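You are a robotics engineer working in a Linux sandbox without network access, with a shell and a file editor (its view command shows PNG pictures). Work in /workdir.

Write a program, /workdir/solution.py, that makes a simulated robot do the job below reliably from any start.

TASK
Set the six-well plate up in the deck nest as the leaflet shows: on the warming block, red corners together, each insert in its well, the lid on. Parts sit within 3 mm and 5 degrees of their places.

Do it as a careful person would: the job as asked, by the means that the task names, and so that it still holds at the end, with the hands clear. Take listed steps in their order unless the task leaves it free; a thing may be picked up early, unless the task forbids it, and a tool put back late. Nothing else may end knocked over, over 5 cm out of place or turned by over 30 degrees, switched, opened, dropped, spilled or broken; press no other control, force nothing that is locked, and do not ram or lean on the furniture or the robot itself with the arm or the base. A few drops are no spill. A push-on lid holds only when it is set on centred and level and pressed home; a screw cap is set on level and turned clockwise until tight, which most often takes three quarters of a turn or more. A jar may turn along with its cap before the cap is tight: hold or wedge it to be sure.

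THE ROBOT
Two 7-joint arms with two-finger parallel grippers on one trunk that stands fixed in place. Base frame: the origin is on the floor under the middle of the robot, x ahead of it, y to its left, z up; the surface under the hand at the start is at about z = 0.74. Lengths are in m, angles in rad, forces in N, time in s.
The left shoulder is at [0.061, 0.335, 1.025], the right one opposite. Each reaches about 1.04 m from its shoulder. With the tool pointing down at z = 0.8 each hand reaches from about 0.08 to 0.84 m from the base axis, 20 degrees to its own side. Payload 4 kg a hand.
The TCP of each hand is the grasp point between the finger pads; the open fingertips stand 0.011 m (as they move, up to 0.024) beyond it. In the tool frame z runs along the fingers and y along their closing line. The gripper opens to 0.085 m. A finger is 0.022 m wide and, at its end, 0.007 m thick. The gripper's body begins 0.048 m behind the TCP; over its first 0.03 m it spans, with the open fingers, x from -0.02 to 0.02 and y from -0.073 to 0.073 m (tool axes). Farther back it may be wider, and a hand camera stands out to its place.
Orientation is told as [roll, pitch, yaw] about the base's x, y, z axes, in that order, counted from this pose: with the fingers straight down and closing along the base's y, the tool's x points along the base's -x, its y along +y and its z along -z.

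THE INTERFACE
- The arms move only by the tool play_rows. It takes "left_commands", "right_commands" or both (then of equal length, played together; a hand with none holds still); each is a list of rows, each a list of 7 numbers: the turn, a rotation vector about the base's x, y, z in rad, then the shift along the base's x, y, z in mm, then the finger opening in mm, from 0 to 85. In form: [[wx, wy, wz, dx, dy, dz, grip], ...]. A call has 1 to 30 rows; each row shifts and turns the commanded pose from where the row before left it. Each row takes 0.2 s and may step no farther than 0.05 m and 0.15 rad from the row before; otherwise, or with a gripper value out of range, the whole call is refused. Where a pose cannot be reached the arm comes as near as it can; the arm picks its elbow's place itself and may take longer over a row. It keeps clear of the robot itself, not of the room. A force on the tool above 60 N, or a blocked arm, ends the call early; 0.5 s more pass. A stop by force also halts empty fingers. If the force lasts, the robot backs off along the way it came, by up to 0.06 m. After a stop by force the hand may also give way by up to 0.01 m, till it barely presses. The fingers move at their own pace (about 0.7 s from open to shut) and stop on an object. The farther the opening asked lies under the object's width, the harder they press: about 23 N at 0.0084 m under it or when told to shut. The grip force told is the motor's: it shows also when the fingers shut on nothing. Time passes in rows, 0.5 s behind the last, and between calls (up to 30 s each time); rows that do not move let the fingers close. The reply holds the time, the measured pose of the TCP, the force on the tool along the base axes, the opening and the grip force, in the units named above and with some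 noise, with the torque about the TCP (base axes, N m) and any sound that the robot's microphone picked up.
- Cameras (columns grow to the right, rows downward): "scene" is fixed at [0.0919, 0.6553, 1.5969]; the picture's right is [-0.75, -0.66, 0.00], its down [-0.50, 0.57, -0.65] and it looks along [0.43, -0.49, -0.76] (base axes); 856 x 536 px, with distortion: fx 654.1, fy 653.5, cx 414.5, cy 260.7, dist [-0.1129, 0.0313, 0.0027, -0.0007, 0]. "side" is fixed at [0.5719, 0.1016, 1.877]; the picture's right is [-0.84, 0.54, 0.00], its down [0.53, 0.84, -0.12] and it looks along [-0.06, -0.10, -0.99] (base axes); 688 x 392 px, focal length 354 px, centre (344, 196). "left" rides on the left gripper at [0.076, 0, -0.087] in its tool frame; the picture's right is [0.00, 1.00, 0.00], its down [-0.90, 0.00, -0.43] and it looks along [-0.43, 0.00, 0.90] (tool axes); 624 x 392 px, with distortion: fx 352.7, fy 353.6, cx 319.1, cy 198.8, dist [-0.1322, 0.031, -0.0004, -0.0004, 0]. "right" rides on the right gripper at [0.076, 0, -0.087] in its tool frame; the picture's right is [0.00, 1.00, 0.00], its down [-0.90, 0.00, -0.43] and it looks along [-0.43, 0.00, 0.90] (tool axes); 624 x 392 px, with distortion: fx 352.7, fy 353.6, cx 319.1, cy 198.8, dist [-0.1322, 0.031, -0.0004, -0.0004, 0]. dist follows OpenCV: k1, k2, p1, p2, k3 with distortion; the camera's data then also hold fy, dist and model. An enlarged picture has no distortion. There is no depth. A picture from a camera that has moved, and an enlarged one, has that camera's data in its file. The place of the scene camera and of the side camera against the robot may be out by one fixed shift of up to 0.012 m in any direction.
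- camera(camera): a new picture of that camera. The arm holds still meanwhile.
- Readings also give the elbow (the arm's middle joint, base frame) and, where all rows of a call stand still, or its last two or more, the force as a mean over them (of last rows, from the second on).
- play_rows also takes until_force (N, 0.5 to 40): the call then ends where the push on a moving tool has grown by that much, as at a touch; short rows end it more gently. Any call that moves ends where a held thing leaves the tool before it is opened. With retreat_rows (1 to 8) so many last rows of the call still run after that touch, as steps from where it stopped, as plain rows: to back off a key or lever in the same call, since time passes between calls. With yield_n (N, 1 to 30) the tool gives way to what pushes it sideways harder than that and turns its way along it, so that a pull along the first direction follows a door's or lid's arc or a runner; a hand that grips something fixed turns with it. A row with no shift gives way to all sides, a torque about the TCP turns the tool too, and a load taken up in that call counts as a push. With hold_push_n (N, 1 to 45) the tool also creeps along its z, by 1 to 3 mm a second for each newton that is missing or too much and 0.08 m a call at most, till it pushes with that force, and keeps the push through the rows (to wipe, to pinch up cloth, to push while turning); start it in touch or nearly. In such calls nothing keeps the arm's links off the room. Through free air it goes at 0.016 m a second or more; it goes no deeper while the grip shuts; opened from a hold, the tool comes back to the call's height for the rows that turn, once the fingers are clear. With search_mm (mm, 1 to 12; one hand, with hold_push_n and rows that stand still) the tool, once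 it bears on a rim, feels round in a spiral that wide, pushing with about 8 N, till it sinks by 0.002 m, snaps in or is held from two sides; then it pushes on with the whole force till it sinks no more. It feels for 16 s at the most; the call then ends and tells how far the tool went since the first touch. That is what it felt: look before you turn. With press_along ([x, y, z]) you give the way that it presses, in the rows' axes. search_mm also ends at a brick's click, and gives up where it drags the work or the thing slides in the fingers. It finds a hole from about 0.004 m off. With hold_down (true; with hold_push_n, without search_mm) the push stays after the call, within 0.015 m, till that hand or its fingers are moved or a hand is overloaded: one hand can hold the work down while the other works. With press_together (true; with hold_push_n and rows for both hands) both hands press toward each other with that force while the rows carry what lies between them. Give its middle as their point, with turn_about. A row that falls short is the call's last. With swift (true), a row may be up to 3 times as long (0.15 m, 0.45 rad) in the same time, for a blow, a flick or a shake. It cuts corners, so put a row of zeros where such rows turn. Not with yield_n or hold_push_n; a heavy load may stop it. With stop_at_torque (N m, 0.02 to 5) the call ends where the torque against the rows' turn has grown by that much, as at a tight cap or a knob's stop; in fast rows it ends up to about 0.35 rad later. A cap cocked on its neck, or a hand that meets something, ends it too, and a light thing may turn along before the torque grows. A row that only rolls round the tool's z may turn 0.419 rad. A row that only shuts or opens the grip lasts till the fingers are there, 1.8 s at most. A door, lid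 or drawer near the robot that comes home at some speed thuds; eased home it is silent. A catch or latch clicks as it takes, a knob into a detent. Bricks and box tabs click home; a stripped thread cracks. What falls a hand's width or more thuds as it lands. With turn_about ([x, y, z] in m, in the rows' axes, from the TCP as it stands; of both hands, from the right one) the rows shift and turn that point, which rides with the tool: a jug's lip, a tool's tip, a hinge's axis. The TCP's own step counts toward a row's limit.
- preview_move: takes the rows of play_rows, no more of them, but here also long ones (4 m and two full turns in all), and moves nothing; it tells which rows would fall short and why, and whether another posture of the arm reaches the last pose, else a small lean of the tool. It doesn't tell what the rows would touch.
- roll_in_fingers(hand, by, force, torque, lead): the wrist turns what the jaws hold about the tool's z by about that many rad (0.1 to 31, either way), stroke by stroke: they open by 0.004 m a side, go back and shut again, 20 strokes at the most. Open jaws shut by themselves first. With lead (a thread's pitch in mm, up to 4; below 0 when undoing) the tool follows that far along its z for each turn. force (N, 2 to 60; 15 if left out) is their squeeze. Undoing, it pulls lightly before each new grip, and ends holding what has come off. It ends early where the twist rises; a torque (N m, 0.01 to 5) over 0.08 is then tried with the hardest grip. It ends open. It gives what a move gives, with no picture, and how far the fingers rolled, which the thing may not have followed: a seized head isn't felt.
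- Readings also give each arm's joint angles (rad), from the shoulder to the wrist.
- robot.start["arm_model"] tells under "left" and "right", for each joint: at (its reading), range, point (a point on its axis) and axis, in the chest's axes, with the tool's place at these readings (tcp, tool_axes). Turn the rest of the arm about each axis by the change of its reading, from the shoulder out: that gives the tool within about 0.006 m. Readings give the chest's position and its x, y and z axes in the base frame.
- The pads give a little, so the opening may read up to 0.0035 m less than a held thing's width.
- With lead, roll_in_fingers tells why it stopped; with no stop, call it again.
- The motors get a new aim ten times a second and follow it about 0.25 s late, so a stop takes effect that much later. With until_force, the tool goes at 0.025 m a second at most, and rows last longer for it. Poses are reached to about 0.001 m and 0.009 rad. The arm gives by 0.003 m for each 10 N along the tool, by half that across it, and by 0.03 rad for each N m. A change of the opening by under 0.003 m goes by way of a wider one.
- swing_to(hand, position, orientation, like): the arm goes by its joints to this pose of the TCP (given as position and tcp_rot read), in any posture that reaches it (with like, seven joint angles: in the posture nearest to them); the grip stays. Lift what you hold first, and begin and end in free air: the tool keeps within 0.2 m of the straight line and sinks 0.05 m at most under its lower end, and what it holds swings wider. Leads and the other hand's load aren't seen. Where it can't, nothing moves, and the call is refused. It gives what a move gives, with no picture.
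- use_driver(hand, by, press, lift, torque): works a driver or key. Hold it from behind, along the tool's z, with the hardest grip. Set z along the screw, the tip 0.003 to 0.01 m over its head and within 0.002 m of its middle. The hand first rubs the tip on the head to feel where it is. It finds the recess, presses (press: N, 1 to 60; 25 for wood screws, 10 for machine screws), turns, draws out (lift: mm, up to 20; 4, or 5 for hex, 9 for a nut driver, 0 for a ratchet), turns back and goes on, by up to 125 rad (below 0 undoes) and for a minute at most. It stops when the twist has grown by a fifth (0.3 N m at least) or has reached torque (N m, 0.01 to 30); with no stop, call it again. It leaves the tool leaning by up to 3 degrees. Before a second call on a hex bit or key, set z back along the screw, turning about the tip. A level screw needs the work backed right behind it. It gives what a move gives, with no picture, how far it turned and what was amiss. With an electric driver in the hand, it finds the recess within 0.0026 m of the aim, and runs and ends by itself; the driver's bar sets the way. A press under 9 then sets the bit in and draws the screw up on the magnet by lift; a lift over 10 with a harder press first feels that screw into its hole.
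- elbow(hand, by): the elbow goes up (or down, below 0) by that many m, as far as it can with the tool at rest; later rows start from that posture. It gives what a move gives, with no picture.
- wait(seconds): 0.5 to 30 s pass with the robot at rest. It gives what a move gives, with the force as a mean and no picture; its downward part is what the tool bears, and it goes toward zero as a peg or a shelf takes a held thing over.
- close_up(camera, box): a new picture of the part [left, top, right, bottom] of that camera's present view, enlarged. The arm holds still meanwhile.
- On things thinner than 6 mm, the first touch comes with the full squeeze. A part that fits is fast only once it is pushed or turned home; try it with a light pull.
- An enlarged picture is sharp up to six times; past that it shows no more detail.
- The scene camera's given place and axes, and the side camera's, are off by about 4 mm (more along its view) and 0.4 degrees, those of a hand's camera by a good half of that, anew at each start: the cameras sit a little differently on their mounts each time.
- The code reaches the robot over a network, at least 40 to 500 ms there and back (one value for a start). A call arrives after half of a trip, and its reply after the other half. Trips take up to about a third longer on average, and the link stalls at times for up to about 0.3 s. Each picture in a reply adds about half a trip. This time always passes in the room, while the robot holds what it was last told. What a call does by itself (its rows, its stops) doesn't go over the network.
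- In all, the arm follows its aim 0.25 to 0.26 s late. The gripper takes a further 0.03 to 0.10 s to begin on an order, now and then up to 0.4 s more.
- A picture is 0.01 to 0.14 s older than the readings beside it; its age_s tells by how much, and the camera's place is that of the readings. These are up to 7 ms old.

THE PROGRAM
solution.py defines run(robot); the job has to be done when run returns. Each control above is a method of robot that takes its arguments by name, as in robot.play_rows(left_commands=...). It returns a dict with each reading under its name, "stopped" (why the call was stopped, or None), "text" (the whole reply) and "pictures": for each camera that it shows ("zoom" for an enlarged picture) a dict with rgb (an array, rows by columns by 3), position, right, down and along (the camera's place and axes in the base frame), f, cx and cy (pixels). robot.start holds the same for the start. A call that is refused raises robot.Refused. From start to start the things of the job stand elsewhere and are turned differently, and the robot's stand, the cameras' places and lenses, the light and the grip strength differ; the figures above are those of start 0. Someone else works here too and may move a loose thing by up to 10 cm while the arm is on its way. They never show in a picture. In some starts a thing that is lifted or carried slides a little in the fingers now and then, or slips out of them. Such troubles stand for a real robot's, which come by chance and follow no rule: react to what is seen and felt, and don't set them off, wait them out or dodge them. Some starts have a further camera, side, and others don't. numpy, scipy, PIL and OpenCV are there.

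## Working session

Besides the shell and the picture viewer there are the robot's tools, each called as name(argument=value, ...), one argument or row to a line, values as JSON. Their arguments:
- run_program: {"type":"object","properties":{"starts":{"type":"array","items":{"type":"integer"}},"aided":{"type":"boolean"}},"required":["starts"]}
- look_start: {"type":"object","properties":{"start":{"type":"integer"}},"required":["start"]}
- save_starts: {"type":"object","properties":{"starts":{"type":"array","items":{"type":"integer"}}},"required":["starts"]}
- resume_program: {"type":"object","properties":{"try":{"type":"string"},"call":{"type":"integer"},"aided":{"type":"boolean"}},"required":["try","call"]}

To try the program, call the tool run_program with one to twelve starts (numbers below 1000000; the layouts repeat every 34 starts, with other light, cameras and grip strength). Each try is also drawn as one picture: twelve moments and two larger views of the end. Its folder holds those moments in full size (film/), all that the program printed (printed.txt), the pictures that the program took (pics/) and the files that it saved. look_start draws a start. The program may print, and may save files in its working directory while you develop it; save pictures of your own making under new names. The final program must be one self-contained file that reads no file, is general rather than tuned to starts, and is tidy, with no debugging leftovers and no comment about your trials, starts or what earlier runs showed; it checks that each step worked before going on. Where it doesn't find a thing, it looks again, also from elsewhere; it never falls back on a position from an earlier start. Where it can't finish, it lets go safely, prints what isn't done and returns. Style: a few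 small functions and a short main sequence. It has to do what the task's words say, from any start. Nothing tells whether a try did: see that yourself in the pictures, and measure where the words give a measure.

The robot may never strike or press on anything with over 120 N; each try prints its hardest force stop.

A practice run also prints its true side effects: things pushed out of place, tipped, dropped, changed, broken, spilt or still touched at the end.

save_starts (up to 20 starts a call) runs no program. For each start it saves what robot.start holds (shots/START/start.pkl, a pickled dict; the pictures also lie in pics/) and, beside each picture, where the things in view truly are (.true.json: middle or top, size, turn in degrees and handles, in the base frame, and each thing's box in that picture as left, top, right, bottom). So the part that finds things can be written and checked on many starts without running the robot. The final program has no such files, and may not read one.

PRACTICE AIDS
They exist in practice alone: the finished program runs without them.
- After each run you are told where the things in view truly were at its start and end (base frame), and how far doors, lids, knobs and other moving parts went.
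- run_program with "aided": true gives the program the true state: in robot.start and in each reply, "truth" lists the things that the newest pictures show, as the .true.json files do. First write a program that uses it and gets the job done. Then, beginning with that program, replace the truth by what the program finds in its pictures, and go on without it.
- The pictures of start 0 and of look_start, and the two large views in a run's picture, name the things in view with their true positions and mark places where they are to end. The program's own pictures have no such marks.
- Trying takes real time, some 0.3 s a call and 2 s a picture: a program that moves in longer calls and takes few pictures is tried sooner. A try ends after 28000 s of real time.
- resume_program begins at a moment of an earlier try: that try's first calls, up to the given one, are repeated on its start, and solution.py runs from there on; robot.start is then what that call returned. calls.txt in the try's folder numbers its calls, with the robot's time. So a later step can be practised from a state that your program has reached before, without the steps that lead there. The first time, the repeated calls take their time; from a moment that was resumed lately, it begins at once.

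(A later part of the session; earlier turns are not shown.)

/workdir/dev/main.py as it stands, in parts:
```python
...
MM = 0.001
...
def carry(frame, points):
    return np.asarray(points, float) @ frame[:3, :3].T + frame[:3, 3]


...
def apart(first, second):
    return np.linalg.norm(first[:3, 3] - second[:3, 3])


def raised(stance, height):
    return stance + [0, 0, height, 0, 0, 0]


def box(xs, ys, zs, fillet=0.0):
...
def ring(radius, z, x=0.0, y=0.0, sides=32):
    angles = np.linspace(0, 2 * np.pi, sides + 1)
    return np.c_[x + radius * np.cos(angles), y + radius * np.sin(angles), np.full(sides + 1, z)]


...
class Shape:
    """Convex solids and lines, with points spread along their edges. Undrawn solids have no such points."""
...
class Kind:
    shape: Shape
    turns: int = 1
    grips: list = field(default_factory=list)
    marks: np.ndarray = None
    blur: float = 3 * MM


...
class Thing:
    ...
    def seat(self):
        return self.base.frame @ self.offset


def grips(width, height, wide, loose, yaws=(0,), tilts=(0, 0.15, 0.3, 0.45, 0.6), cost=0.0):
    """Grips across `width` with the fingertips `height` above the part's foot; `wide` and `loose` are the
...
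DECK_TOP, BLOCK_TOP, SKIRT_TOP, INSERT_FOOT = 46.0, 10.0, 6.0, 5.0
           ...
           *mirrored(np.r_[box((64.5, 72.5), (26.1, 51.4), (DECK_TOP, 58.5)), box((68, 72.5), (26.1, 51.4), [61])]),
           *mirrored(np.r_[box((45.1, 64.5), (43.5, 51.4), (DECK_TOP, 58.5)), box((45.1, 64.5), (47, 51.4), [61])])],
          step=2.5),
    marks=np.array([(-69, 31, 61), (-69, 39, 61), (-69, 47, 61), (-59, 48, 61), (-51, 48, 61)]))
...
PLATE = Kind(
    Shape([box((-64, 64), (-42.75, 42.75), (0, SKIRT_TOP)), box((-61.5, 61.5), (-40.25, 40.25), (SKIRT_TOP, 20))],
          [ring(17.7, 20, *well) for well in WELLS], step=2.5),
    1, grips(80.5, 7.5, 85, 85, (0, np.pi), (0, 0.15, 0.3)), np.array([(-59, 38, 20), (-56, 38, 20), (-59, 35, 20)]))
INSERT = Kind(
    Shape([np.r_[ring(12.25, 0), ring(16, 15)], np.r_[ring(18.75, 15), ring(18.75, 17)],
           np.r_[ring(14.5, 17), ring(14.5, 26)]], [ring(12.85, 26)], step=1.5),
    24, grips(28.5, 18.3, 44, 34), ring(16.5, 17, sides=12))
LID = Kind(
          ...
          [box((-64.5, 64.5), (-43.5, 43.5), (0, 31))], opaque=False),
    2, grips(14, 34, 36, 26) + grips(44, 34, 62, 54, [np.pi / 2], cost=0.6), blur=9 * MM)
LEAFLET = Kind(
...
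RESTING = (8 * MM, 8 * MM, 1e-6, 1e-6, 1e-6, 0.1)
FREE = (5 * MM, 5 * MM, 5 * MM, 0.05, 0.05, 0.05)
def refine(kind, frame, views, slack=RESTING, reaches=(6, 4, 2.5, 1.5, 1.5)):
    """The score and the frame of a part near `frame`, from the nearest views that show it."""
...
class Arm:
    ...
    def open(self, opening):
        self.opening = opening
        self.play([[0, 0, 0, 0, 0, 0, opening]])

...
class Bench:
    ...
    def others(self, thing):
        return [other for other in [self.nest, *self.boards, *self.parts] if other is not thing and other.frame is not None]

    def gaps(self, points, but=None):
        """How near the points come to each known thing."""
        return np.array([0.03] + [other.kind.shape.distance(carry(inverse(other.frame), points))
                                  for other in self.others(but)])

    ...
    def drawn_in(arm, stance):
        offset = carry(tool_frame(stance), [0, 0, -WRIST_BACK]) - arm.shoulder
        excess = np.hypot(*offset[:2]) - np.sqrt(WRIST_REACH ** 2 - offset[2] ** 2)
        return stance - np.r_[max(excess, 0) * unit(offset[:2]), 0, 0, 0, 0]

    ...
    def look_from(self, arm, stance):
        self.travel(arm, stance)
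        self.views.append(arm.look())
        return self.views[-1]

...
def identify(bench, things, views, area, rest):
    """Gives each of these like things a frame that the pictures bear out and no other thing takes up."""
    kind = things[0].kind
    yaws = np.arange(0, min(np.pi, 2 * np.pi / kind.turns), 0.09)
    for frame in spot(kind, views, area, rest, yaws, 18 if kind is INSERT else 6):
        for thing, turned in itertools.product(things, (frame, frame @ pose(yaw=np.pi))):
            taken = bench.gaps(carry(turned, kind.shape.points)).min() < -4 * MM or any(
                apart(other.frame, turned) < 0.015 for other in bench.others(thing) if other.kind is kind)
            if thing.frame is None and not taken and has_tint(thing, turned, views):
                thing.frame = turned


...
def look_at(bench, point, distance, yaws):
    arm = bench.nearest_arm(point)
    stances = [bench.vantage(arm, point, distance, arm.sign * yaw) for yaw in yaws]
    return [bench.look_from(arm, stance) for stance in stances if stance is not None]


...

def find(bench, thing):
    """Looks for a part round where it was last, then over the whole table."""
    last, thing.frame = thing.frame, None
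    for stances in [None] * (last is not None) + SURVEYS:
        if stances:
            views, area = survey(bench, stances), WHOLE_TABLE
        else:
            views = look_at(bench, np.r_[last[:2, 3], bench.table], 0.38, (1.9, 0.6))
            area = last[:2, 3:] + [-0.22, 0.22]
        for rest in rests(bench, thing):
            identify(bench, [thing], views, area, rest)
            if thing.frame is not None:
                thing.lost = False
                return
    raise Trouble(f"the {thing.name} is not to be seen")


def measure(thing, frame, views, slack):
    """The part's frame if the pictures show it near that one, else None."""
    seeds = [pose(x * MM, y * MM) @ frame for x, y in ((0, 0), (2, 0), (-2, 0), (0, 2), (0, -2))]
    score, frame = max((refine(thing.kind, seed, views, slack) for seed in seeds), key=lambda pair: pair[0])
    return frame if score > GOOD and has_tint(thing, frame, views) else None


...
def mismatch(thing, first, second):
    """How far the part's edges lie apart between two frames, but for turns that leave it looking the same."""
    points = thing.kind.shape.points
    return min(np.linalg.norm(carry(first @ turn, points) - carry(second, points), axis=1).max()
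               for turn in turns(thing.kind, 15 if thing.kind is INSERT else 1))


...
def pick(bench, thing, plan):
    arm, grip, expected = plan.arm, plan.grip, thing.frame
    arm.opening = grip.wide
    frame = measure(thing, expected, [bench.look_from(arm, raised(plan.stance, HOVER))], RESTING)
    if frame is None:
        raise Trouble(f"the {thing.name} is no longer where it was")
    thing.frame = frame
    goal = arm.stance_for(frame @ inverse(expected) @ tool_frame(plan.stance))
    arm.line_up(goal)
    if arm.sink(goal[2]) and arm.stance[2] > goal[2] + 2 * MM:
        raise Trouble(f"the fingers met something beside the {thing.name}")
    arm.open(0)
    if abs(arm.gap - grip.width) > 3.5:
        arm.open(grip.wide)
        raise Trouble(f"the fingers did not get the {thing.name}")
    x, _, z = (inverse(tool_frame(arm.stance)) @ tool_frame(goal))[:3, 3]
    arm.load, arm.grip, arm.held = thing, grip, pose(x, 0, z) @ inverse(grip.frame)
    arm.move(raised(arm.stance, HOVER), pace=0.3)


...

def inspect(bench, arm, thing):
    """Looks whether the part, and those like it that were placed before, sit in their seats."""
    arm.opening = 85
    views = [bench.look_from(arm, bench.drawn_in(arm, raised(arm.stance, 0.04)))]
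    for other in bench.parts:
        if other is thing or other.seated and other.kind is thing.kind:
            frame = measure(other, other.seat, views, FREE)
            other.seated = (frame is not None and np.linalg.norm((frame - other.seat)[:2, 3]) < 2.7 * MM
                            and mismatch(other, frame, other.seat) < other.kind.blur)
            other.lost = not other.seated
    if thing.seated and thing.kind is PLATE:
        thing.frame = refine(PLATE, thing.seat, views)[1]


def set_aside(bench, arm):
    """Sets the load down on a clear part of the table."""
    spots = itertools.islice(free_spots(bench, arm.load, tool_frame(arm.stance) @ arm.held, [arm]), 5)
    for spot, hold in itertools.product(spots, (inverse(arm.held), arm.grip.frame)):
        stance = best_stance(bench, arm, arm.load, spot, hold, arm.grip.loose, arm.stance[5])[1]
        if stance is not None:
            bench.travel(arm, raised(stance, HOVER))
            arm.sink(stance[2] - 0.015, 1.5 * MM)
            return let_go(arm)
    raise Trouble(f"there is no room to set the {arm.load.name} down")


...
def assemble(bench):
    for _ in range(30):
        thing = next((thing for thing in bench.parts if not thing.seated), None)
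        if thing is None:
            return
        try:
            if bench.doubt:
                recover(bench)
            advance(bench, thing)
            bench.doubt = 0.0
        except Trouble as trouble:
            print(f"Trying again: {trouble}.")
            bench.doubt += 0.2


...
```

View /workdir/dev/a.png

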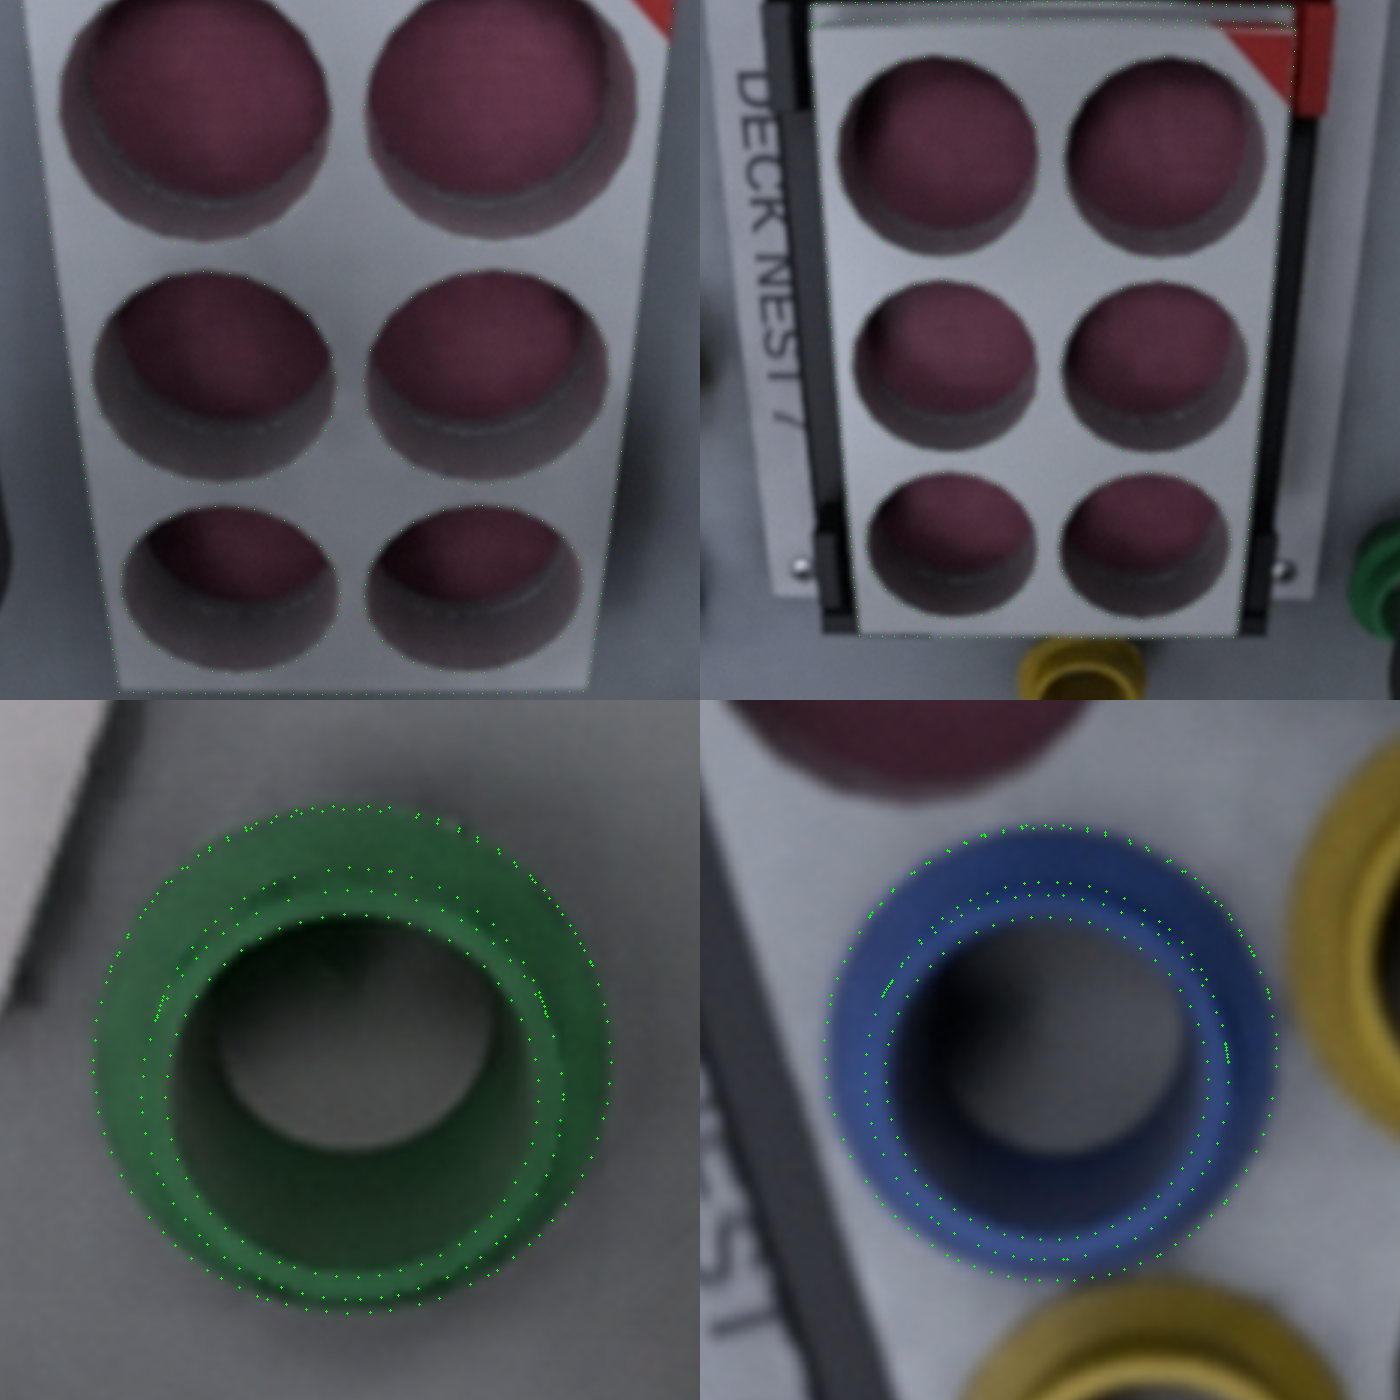

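```bash
cd /workdir/dev; python - <<'E'
s=open('main.py').read()
def rep(a,b):
    global s
    assert s.count(a)==1,(s.count(a),a)
    s=s.replace(a,b)
rep('''    Shape([np.r_[ring(12.25, 0), ring(16, 15)], np.r_[ring(18.75, 15), ring(18.75, 17)],
           np.r_[ring(14.5, 17), ring(14.5, 26)]], [ring(12.85, 26)], step=1.5),
    24, grips(28.5, 18.3, 44, 34), ring(16.5, 17, sides=12))''','''    Shape([np.r_[ring(13, 0), ring(16, 15.2)], np.r_[ring(18.8, 15.2), ring(18.8, 16.5)],
           np.r_[ring(14.5, 16.5), ring(14.5, 25.8)]], [ring(12.65, 25.8)], step=1.5),
    24, grips(28.5, 18, 44, 34), ring(16.5, 16.5, sides=12))''')
rep("(SKIRT_TOP, 20))],","(SKIRT_TOP, 19.8))],")
rep("[ring(17.7, 20, *well)","[ring(17.5, 19.8, *well)")
rep('''(47, 51.4), [61])])],
          step=2.5),''','''(47, 51.4), [61])])],
          undrawn=[box((-60, 60), (-40, 40), (0, 40))], step=2.5),''')
rep("    blur: float = 3 * MM\n","")
rep(", blur=9 * MM)",")")
rep('''            taken = bench.gaps(carry(turned, kind.shape.points)).min() < -4 * MM or any(
                apart(other.frame, turned) < 0.015 for other in bench.others(thing) if other.kind is kind)
''','''            taken = any(apart(other.frame, turned) < 0.015 for other in bench.others(thing) if other.kind is kind)
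            if turned[2, 3] < bench.table + 5 * MM:
                taken |= bench.gaps(carry(turned, kind.shape.points)).min() < -4 * MM
''')
a=s.index("def inspect"); b=s.index("def set_aside")
s=s[:a]+'''def confirm(thing, views):
    """Notes whether the pictures show the part lying level in its seat."""
    frame = measure(thing, thing.seat, views)
    thing.seated = (frame is not None and mismatch(thing, frame, thing.seat) < 3 * MM
                    and refine(thing.kind, frame, views)[0] > 0.8 * refine(thing.kind, frame, views, FREE)[0])
    thing.lost = not thing.seated
    if thing.seated:
        thing.frame = frame


def inspect(bench, arm, thing):
    """Looks whether the part, and those like it that were placed before, sit in their seats; in doubt, twice."""
    arm.opening = 85
    placed = [other for other in bench.parts if other is thing or other.seated and other.kind is thing.kind]
    views = [bench.look_from(arm, bench.drawn_in(arm, raised(arm.stance, 0.04)))]
    for other in placed:
        confirm(other, views)
        if not other.seated:
            confirm(other, look_at(bench, other.seat[:3, 3], 0.22, (0.3, 1.9, 3.4)))


'''+s[b:]
rep("def measure(thing, frame, views, slack):","def measure(thing, frame, views):")
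rep("refine(thing.kind, seed, views, slack)","refine(thing.kind, seed, views)")
rep("HOVER))], RESTING)","HOVER))])")
rep('''        find(bench, thing)
    plan =''','''        find(bench, thing)
        if mismatch(thing, thing.frame, thing.seat) < 3 * MM:
            confirm(thing, bench.views[-2:])
            if thing.seated:
                return
    plan =''')
rep('''        if thing is None:
            return
        try:''','''        if thing is None or bench.doubt > 1.1:
            return
        try:''')
open('main.py','w').write(s)
E
cat > /workdir/dev/lg.sh <<'E'
#!/bin/bash
# brief log
for d in /workdir/runs/$1*; do echo "== $d"; awk '
/measure .*insert 0\.[5-9]/ {next}
/seated/ {next}
/calibrated/ {print substr($0,1,150); next}
/ parts /{ if (index($0,"None")) print; next}
/PLAN/ { if ($0 ~ /740.0 y[-0-9.]* t0.0\)$/ || $0 !~ /cost [0-9.]* 0.0 /) print substr($0,1,170); next}
/ load / { if ($7+0>1.5 || $5+0<0.42) print; next}
/ sink None/ {next}
/ sink / { s=$0; sub(/.*(touch|there) \[ */,"",s); split(s,a," +"); if (a[3]+0>1.5 || a[3]+0<-1.5) print; next}
/measure .* 0\.[4-9]/ {next}
{print substr($0,1,170)}' $d/log.txt; done
E
chmod +x lg.sh; ./lg.sh 012_start0
```

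```text
== /workdir/runs/012_start0
[61 20] calibrated 0.72 (559.9,120.2,740.0 y-90.0 t0.0) ['(764.4,-640.2,740.0 y-89.8 t0.0)', '(721.4,199.1,740.0 y-88.7 t0.0)']
[73 60]   load 0.83 shift 0.3 [ 0.0 -0.2  0.0] gap 50.2 err[0.1 0.5 0.1] t0  t0.1)
[94 66]   load 0.85 shift 0.9 [-0.3  0.5 -0.3] gap 80.0 err[ 0.5 -0.1 -0.2] t0  t0.2)
[117 69]   load 0.82 shift 0.4 [-0.3  0.2  0.3] gap 27.7 err[-0.3  0.5 -0.4] t0  t0.4)
[140 73]   load 0.79 shift 0.4 [-0.1  0.2  0.3] gap 28.5 err[ 0.2 -0.3  0.2] t0  t0.5)
[164 77]   load 0.86 shift 0.3 [-0.1  0.2  0.0] gap 28.8 err[-0.0 -0.1 -0.1] t0  t0.3)
[178 80]   measure yellow insert 0.05 None d None 
[178 80] PRINT Trying again: the yellow insert is no longer where it was.
[185 81] found yellow insert (521.2,-64.2,740.0 y10.0 t0.0)
[199 85]   load 0.78 shift 0.3 [-0.3  0.0  0.3] gap 28.3 err[-0.1  0.1 -0.6] t0  t0.1)
[222 90]   load 0.7 shift 0.3 [0.0 0.2 0.3] gap 28.2 err[-0.3 -0.2  0.3] t0  t0.4)
[230 113] PLAN green insert (663.2,30.3,740.0 y5.5 t0.0) right cost 2.14 0.75 28.5 [663.9  28.6 784.0   0.0  17.2 -69.5] -> (540.7,160.1,801.0 y-90.0 t0.0)
[240 115]   load 0.7 shift 0.2 [-0.1  0.0  0.0] gap 29.0 err[ 0.5 -0.0 -0.9] t0  t0.3)
[262 122]   load 0.47 shift 0.7 [-0.1 -0.2 -0.3] gap 14.1 err[ 0.1 -0.3  0.3] t0  t0.4)
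[266 122]   sink 2 touch [ 0.2 -0.9 14.0 -0.2 -0.1 -0.0] [-0.3, 0.6, 1.6] [-0.12, 0.01, -0.02]
[270 122]   sink 1 touch [ 0.9  0.2 14.3  0.1 -0.2 -0.1] [-0.1, -0.1, 0.3] [0.06, 0.01, 0.02]
[274 125]   load 0.51 shift 0.3 [ 0.1 -0.2  0.0] gap 14.1 err[-0.1 -0.1  0.6] t0  t0.3)
[280 125]   sink 4 touch [ 0.3 -0.4 14.2 -0.2 -0.1 -0.0] [0.4, 0.3, 1.2] [-0.06, 0.04, 0.0]
[295 126] PRINT The plate is set up.
```

run_program(
  starts=[17,2,3,4,5,6,7,12],
  aided=true,
)

```text
start 17: the program ran to its end; ended at 696 s after 310 calls; force stops 0; side effects: none; picture: runs/013_start17/film.png
truly, at the start (base frame, m): warming block middle [0.532, 0.297, 0.745], turned -170.0 degrees; six-well plate middle [0.701, 0.303, 0.75], turned -106.0 degrees; blue well insert middle [0.565, -0.019, 0.753], turned -112.0 degrees; yellow well insert middle [0.792, -0.038, 0.753], turned 76.0 degrees; green well insert middle [0.645, -0.074, 0.753], turned 155.0 degrees; green well insert middle [0.483, 0.035, 0.753], turned -58.0 degrees; blue well insert middle [0.806, -0.146, 0.753], turned 104.0 degrees; yellow well insert middle [0.512, -0.102, 0.753], turned 23.0 degrees; deep lid middle [0.703, -0.271, 0.764], turned -172.0 degrees; cracked shelf middle [0.674, -0.417, 0.757], turned -178.0 degrees
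truly, at the end (base frame, m): warming block middle [0.66, 0.119, 0.791], turned -90.0 degrees; six-well plate middle [0.66, 0.12, 0.806], turned -90.0 degrees; blue well insert middle [0.679, 0.16, 0.814], turned -112.0 degrees; yellow well insert middle [0.68, 0.121, 0.814], turned 32.0 degrees; green well insert middle [0.641, 0.159, 0.814], turned -109.0 degrees; green well insert middle [0.68, 0.083, 0.814], turned 31.0 degrees; blue well insert middle [0.641, 0.12, 0.814], turned 76.0 degrees; yellow well insert middle [0.64, 0.082, 0.814], turned -18.0 degrees; deep lid middle [0.66, 0.12, 0.826], turned -90.0 degrees; shelf middle [0.625, -0.621, 0.882], turned -90.0 degrees; new shelf middle [0.625, -0.621, 0.847], turned -90.0 degrees; shelf middle [0.625, -0.621, 0.812], turned -90.0 degrees
310 The plate is set up.

start 2: the program ran to its end; ended at 570 s after 264 calls; force stops 0; side effects: none; picture: runs/013_start2/film.png
truly, at the start (base frame, m): warming block middle [0.538, 0.185, 0.745], turned 110.0 degrees; six-well plate middle [0.692, 0.15, 0.75], turned -97.0 degrees; blue well insert middle [0.451, -0.086, 0.753], turned 138.0 degrees; yellow well insert middle [0.768, -0.009, 0.753], turned -102.0 degrees; green well insert middle [0.563, -0.134, 0.753], turned 94.0 degrees; green well insert middle [0.543, -0.001, 0.753], turned 25.0 degrees; blue well insert middle [0.716, -0.414, 0.753], turned -77.0 degrees; yellow well insert middle [0.48, -0.003, 0.753], turned 95.0 degrees; deep lid middle [0.725, -0.271, 0.764], turned -138.0 degrees
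truly, at the end (base frame, m): warming block middle [0.66, -0.03, 0.791], turned 90.0 degrees; six-well plate middle [0.66, -0.03, 0.806], turned -90.0 degrees; blue well insert middle [0.679, 0.008, 0.814], turned 137.0 degrees; yellow well insert middle [0.679, -0.03, 0.814], turned -147.0 degrees; green well insert middle [0.641, 0.009, 0.814], turned -158.0 degrees; green well insert middle [0.679, -0.07, 0.814], turned 166.0 degrees; blue well insert middle [0.641, -0.029, 0.814], turned -137.0 degrees; yellow well insert middle [0.641, -0.07, 0.814], turned 18.0 degrees; deep lid middle [0.66, -0.03, 0.826], turned -90.0 degrees
264 The plate is set up.

start 3: the program ran to its end; ended at 600 s after 311 calls; force stops 0; side effects: none; picture: runs/013_start3/film.png
truly, at the start (base frame, m): warming block middle [0.493, 0.253, 0.745], turned -156.0 degrees; six-well plate middle [0.687, 0.096, 0.75], turned 90.0 degrees; blue well insert middle [0.771, -0.266, 0.753], turned -73.0 degrees; yellow well insert middle [0.502, -0.355, 0.753], turned -134.0 degrees; green well insert middle [0.491, -0.238, 0.753], turned 61.0 degrees; green well insert middle [0.421, 0.013, 0.753], turned -165.0 degrees; blue well insert middle [0.58, -0.151, 0.753], turned -167.0 degrees; yellow well insert middle [0.341, -0.067, 0.753], turned -147.0 degrees; deep lid middle [0.676, -0.115, 0.764], turned -81.0 degrees; leaflet middle [0.859, 0.052, 0.873], turned -91.0 degrees
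truly, at the end (base frame, m): warming block middle [0.56, 0.07, 0.791], turned -90.0 degrees; six-well plate middle [0.56, 0.07, 0.806], turned -90.0 degrees; blue well insert middle [0.539, 0.069, 0.814], turned -121.0 degrees; yellow well insert middle [0.541, 0.032, 0.814], turned -161.0 degrees; green well insert middle [0.541, 0.109, 0.814], turned 59.0 degrees; green well insert middle [0.579, 0.03, 0.814], turned 101.0 degrees; blue well insert middle [0.578, 0.109, 0.814], turned -169.0 degrees; yellow well insert middle [0.579, 0.071, 0.814], turned 4.0 degrees; deep lid middle [0.56, 0.07, 0.826], turned -90.0 degrees; shelf middle [0.525, -0.671, 0.882], turned -90.0 degrees; new shelf middle [0.525, -0.671, 0.847], turned -90.0 degrees; cracked shelf middle [0.574, -0.467, 0.757], turned -178.0 degrees; shelf middle [0.525, -0.671, 0.812], turned -90.0 degrees; shelf middle [0.525, -0.671, 0.777], turned -90.0 degrees
154 Trying again: the yellow insert is no longer where it was.
311 The plate is set up.

start 4: the program ran to its end; ended at 792 s after 404 calls; force stops 0; side effects: none; picture: runs/013_start4/film.png
truly, at the start (base frame, m): warming block middle [0.445, 0.129, 0.745], turned -97.0 degrees; six-well plate middle [0.613, 0.399, 0.75], turned 77.0 degrees; blue well insert middle [0.506, -0.305, 0.753], turned -99.0 degrees; yellow well insert middle [0.613, -0.116, 0.753], turned -163.0 degrees; green well insert middle [0.484, -0.249, 0.753], turned -179.0 degrees; green well insert middle [0.574, -0.22, 0.753], turned 85.0 degrees; blue well insert middle [0.629, -0.045, 0.753], turned -34.0 degrees; yellow well insert middle [0.724, -0.051, 0.753], turned 139.0 degrees; deep lid middle [0.791, -0.229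, 0.764], turned 156.0 degrees; cracked shelf middle [0.674, -0.467, 0.757], turned -178.0 degrees
truly, at the end (base frame, m): warming block middle [0.66, 0.07, 0.791], turned -90.0 degrees; six-well plate middle [0.66, 0.071, 0.806], turned -90.0 degrees; blue well insert middle [0.679, 0.11, 0.814], turned -74.0 degrees; yellow well insert middle [0.679, 0.07, 0.814], turned -87.0 degrees; green well insert middle [0.641, 0.109, 0.814], turned 46.0 degrees; green well insert middle [0.68, 0.033, 0.814], turned 132.0 degrees; blue well insert middle [0.64, 0.069, 0.814], turned -75.0 degrees; yellow well insert middle [0.64, 0.032, 0.814], turned 123.0 degrees; deep lid middle [0.659, 0.071, 0.826], turned -90.0 degrees; shelf middle [0.625, -0.671, 0.882], turned -90.0 degrees; new shelf middle [0.625, -0.671, 0.847], turned -90.0 degrees
136 Trying again: the warming block does not go home.
369 Trying again: the lid cannot be set down as it is held.
404 The plate is set up.

start 5: the program ran to its end; ended at 583 s after 283 calls; force stops 0; side effects: none; picture: runs/013_start5/film.png
truly, at the start (base frame, m): warming block middle [0.616, 0.214, 0.745], turned 110.0 degrees; six-well plate middle [0.758, 0.221, 0.75], turned -69.0 degrees; blue well insert middle [0.414, -0.113, 0.753], turned -23.0 degrees; yellow well insert middle [0.488, 0.103, 0.753], turned -150.0 degrees; green well insert middle [0.587, -0.396, 0.753], turned -119.0 degrees; green well insert middle [0.782, -0.155, 0.753], turned 57.0 degrees; blue well insert middle [0.681, -0.169, 0.753], turned 52.0 degrees; yellow well insert middle [0.528, -0.073, 0.753], turned -4.0 degrees; deep lid middle [0.8, -0.033, 0.764], turned -86.0 degrees; cracked shelf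 middle [0.674, -0.517, 0.757], turned -178.0 degrees
truly, at the end (base frame, m): warming block middle [0.661, 0.02, 0.791], turned 90.0 degrees; six-well plate middle [0.661, 0.021, 0.806], turned -90.0 degrees; blue well insert middle [0.682, 0.06, 0.814], turned -19.0 degrees; yellow well insert middle [0.641, -0.018, 0.814], turned -165.0 degrees; green well insert middle [0.641, 0.06, 0.814], turned 17.0 degrees; green well insert middle [0.68, -0.018, 0.814], turned -64.0 degrees; blue well insert middle [0.642, 0.021, 0.814], turned 14.0 degrees; yellow well insert middle [0.681, 0.02, 0.814], turned -36.0 degrees; deep lid middle [0.661, 0.021, 0.826], turned -90.0 degrees
131 Trying again: the fingers did not get the blue insert.
283 The plate is set up.

start 6: the program ran to its end; ended at 633 s after 298 calls; force stops 0; side effects: none; picture: runs/013_start6/film.png
truly, at the start (base frame, m): warming block middle [0.317, 0.273, 0.745], turned 117.0 degrees; six-well plate middle [0.488, 0.339, 0.75], turned 64.0 degrees; blue well insert middle [0.403, -0.048, 0.753], turned 89.0 degrees; yellow well insert middle [0.665, 0.002, 0.753], turned 35.0 degrees; green well insert middle [0.615, -0.133, 0.753], turned -24.0 degrees; green well insert middle [0.471, -0.072, 0.753], turned -140.0 degrees; blue well insert middle [0.441, -0.227, 0.753], turned 147.0 degrees; yellow well insert middle [0.676, 0.16, 0.753], turned -56.0 degrees; deep lid middle [0.648, -0.271, 0.764], turned -114.0 degrees; cracked shelf middle [0.574, -0.467, 0.757], turned -178.0 degrees; leaflet middle [0.873, 0.075, 0.873], turned -90.0 degrees
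truly, at the end (base frame, m): warming block middle [0.56, 0.071, 0.791], turned 90.0 degrees; six-well plate middle [0.56, 0.07, 0.806], turned -90.0 degrees; blue well insert middle [0.578, 0.109, 0.814], turned 50.0 degrees; yellow well insert middle [0.58, 0.07, 0.814], turned 125.0 degrees; green well insert middle [0.54, 0.11, 0.814], turned 6.0 degrees; green well insert middle [0.578, 0.031, 0.814], turned -99.0 degrees; blue well insert middle [0.539, 0.07, 0.814], turned 94.0 degrees; yellow well insert middle [0.541, 0.03, 0.814], turned -146.0 degrees; deep lid middle [0.56, 0.07, 0.826], turned -90.0 degrees; shelf middle [0.525, -0.671, 0.882], turned -90.0 degrees; new shelf middle [0.525, -0.671, 0.847], turned -90.0 degrees; cracked shelf middle [0.574, -0.467, 0.757], turned -178.0 degrees; shelf middle [0.525, -0.671, 0.812], turned -90.0 degrees; shelf middle [0.525, -0.671, 0.777], turned -90.0 degrees
122 Trying again: the fingers did not get the blue insert.
298 The plate is set up.

start 7: the program ran to its end; ended at 791 s after 367 calls; force stops 0; side effects: none; picture: runs/013_start7/film.png
truly, at the start (base frame, m): warming block middle [0.39, 0.16, 0.745], turned -54.0 degrees; six-well plate middle [0.67, 0.313, 0.75], turned 42.0 degrees; blue well insert middle [0.551, -0.197, 0.753], turned 139.0 degrees; yellow well insert middle [0.59, -0.264, 0.753], turned -85.0 degrees; green well insert middle [0.697, -0.134, 0.753], turned 91.0 degrees; green well insert middle [0.746, -0.248, 0.753], turned 67.0 degrees; blue well insert middle [0.717, -0.041, 0.753], turned -29.0 degrees; yellow well insert middle [0.709, 0.197, 0.753], turned 36.0 degrees; deep lid middle [0.586, -0.062, 0.764], turned -152.0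 degrees; cracked shelf middle [0.624, -0.417, 0.757], turned -178.0 degrees
truly, at the end (base frame, m): warming block middle [0.61, 0.12, 0.791], turned -90.0 degrees; six-well plate middle [0.61, 0.12, 0.806], turned -90.0 degrees; blue well insert middle [0.63, 0.16, 0.814], turned 144.0 degrees; yellow well insert middle [0.591, 0.08, 0.814], turned -100.0 degrees; green well insert middle [0.63, 0.08, 0.814], turned 133.0 degrees; green well insert middle [0.591, 0.158, 0.814], turned 51.0 degrees; blue well insert middle [0.59, 0.12, 0.814], turned 17.0 degrees; yellow well insert middle [0.63, 0.12, 0.814], turned 49.0 degrees; deep lid middle [0.609, 0.119, 0.826], turned -90.0 degrees; shelf middle [0.575, -0.621, 0.882], turned -90.0 degrees; new shelf middle [0.575, -0.621, 0.847], turned -90.0 degrees; shelf middle [0.575, -0.621, 0.812], turned -90.0 degrees; shelf middle [0.575, -0.621, 0.777], turned -90.0 degrees; cracked shelf middle [0.624, -0.417, 0.757], turned -178.0 degrees
175 Trying again: the fingers did not get the blue insert.
193 Trying again: the blue insert slipped out of the fingers.
367 The plate is set up.

start 12: the program ran to its end; ended at 638 s after 306 calls; force stops 0; side effects: none; picture: runs/013_start12/film.png
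truly, at the start (base frame, m): warming block middle [0.428, 0.08, 0.745], turned -8.0 degrees; six-well plate middle [0.631, 0.196, 0.75], turned 13.0 degrees; blue well insert middle [0.512, -0.345, 0.753], turned 163.0 degrees; yellow well insert middle [0.694, -0.28, 0.753], turned -39.0 degrees; green well insert middle [0.752, -0.081, 0.753], turned -149.0 degrees; green well insert middle [0.626, -0.198, 0.753], turned 54.0 degrees; blue well insert middle [0.427, -0.107, 0.753], turned 77.0 degrees; yellow well insert middle [0.508, -0.023, 0.753], turned -179.0 degrees; deep lid middle [0.644, -0.42, 0.764], turned -162.0 degrees; cracked shelf middle [0.624, -0.617, 0.757], turned -178.0 degrees
truly, at the end (base frame, m): warming block middle [0.609, -0.08, 0.791], turned -90.0 degrees; six-well plate middle [0.61, -0.08, 0.806], turned -90.0 degrees; blue well insert middle [0.63, -0.04, 0.814], turned 173.0 degrees; yellow well insert middle [0.59, -0.12, 0.814], turned -127.0 degrees; green well insert middle [0.63, -0.118, 0.814], turned 152.0 degrees; green well insert middle [0.591, -0.041, 0.814], turned 145.0 degrees; blue well insert middle [0.592, -0.081, 0.814], turned 47.0 degrees; yellow well insert middle [0.631, -0.081, 0.814], turned 168.0 degrees; deep lid middle [0.61, -0.08, 0.826], turned -90.0 degrees
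74 Trying again: the warming block cannot be set down as it is held.
136 Trying again: the blue insert is no longer where it was.
306 The plate is set up.
```

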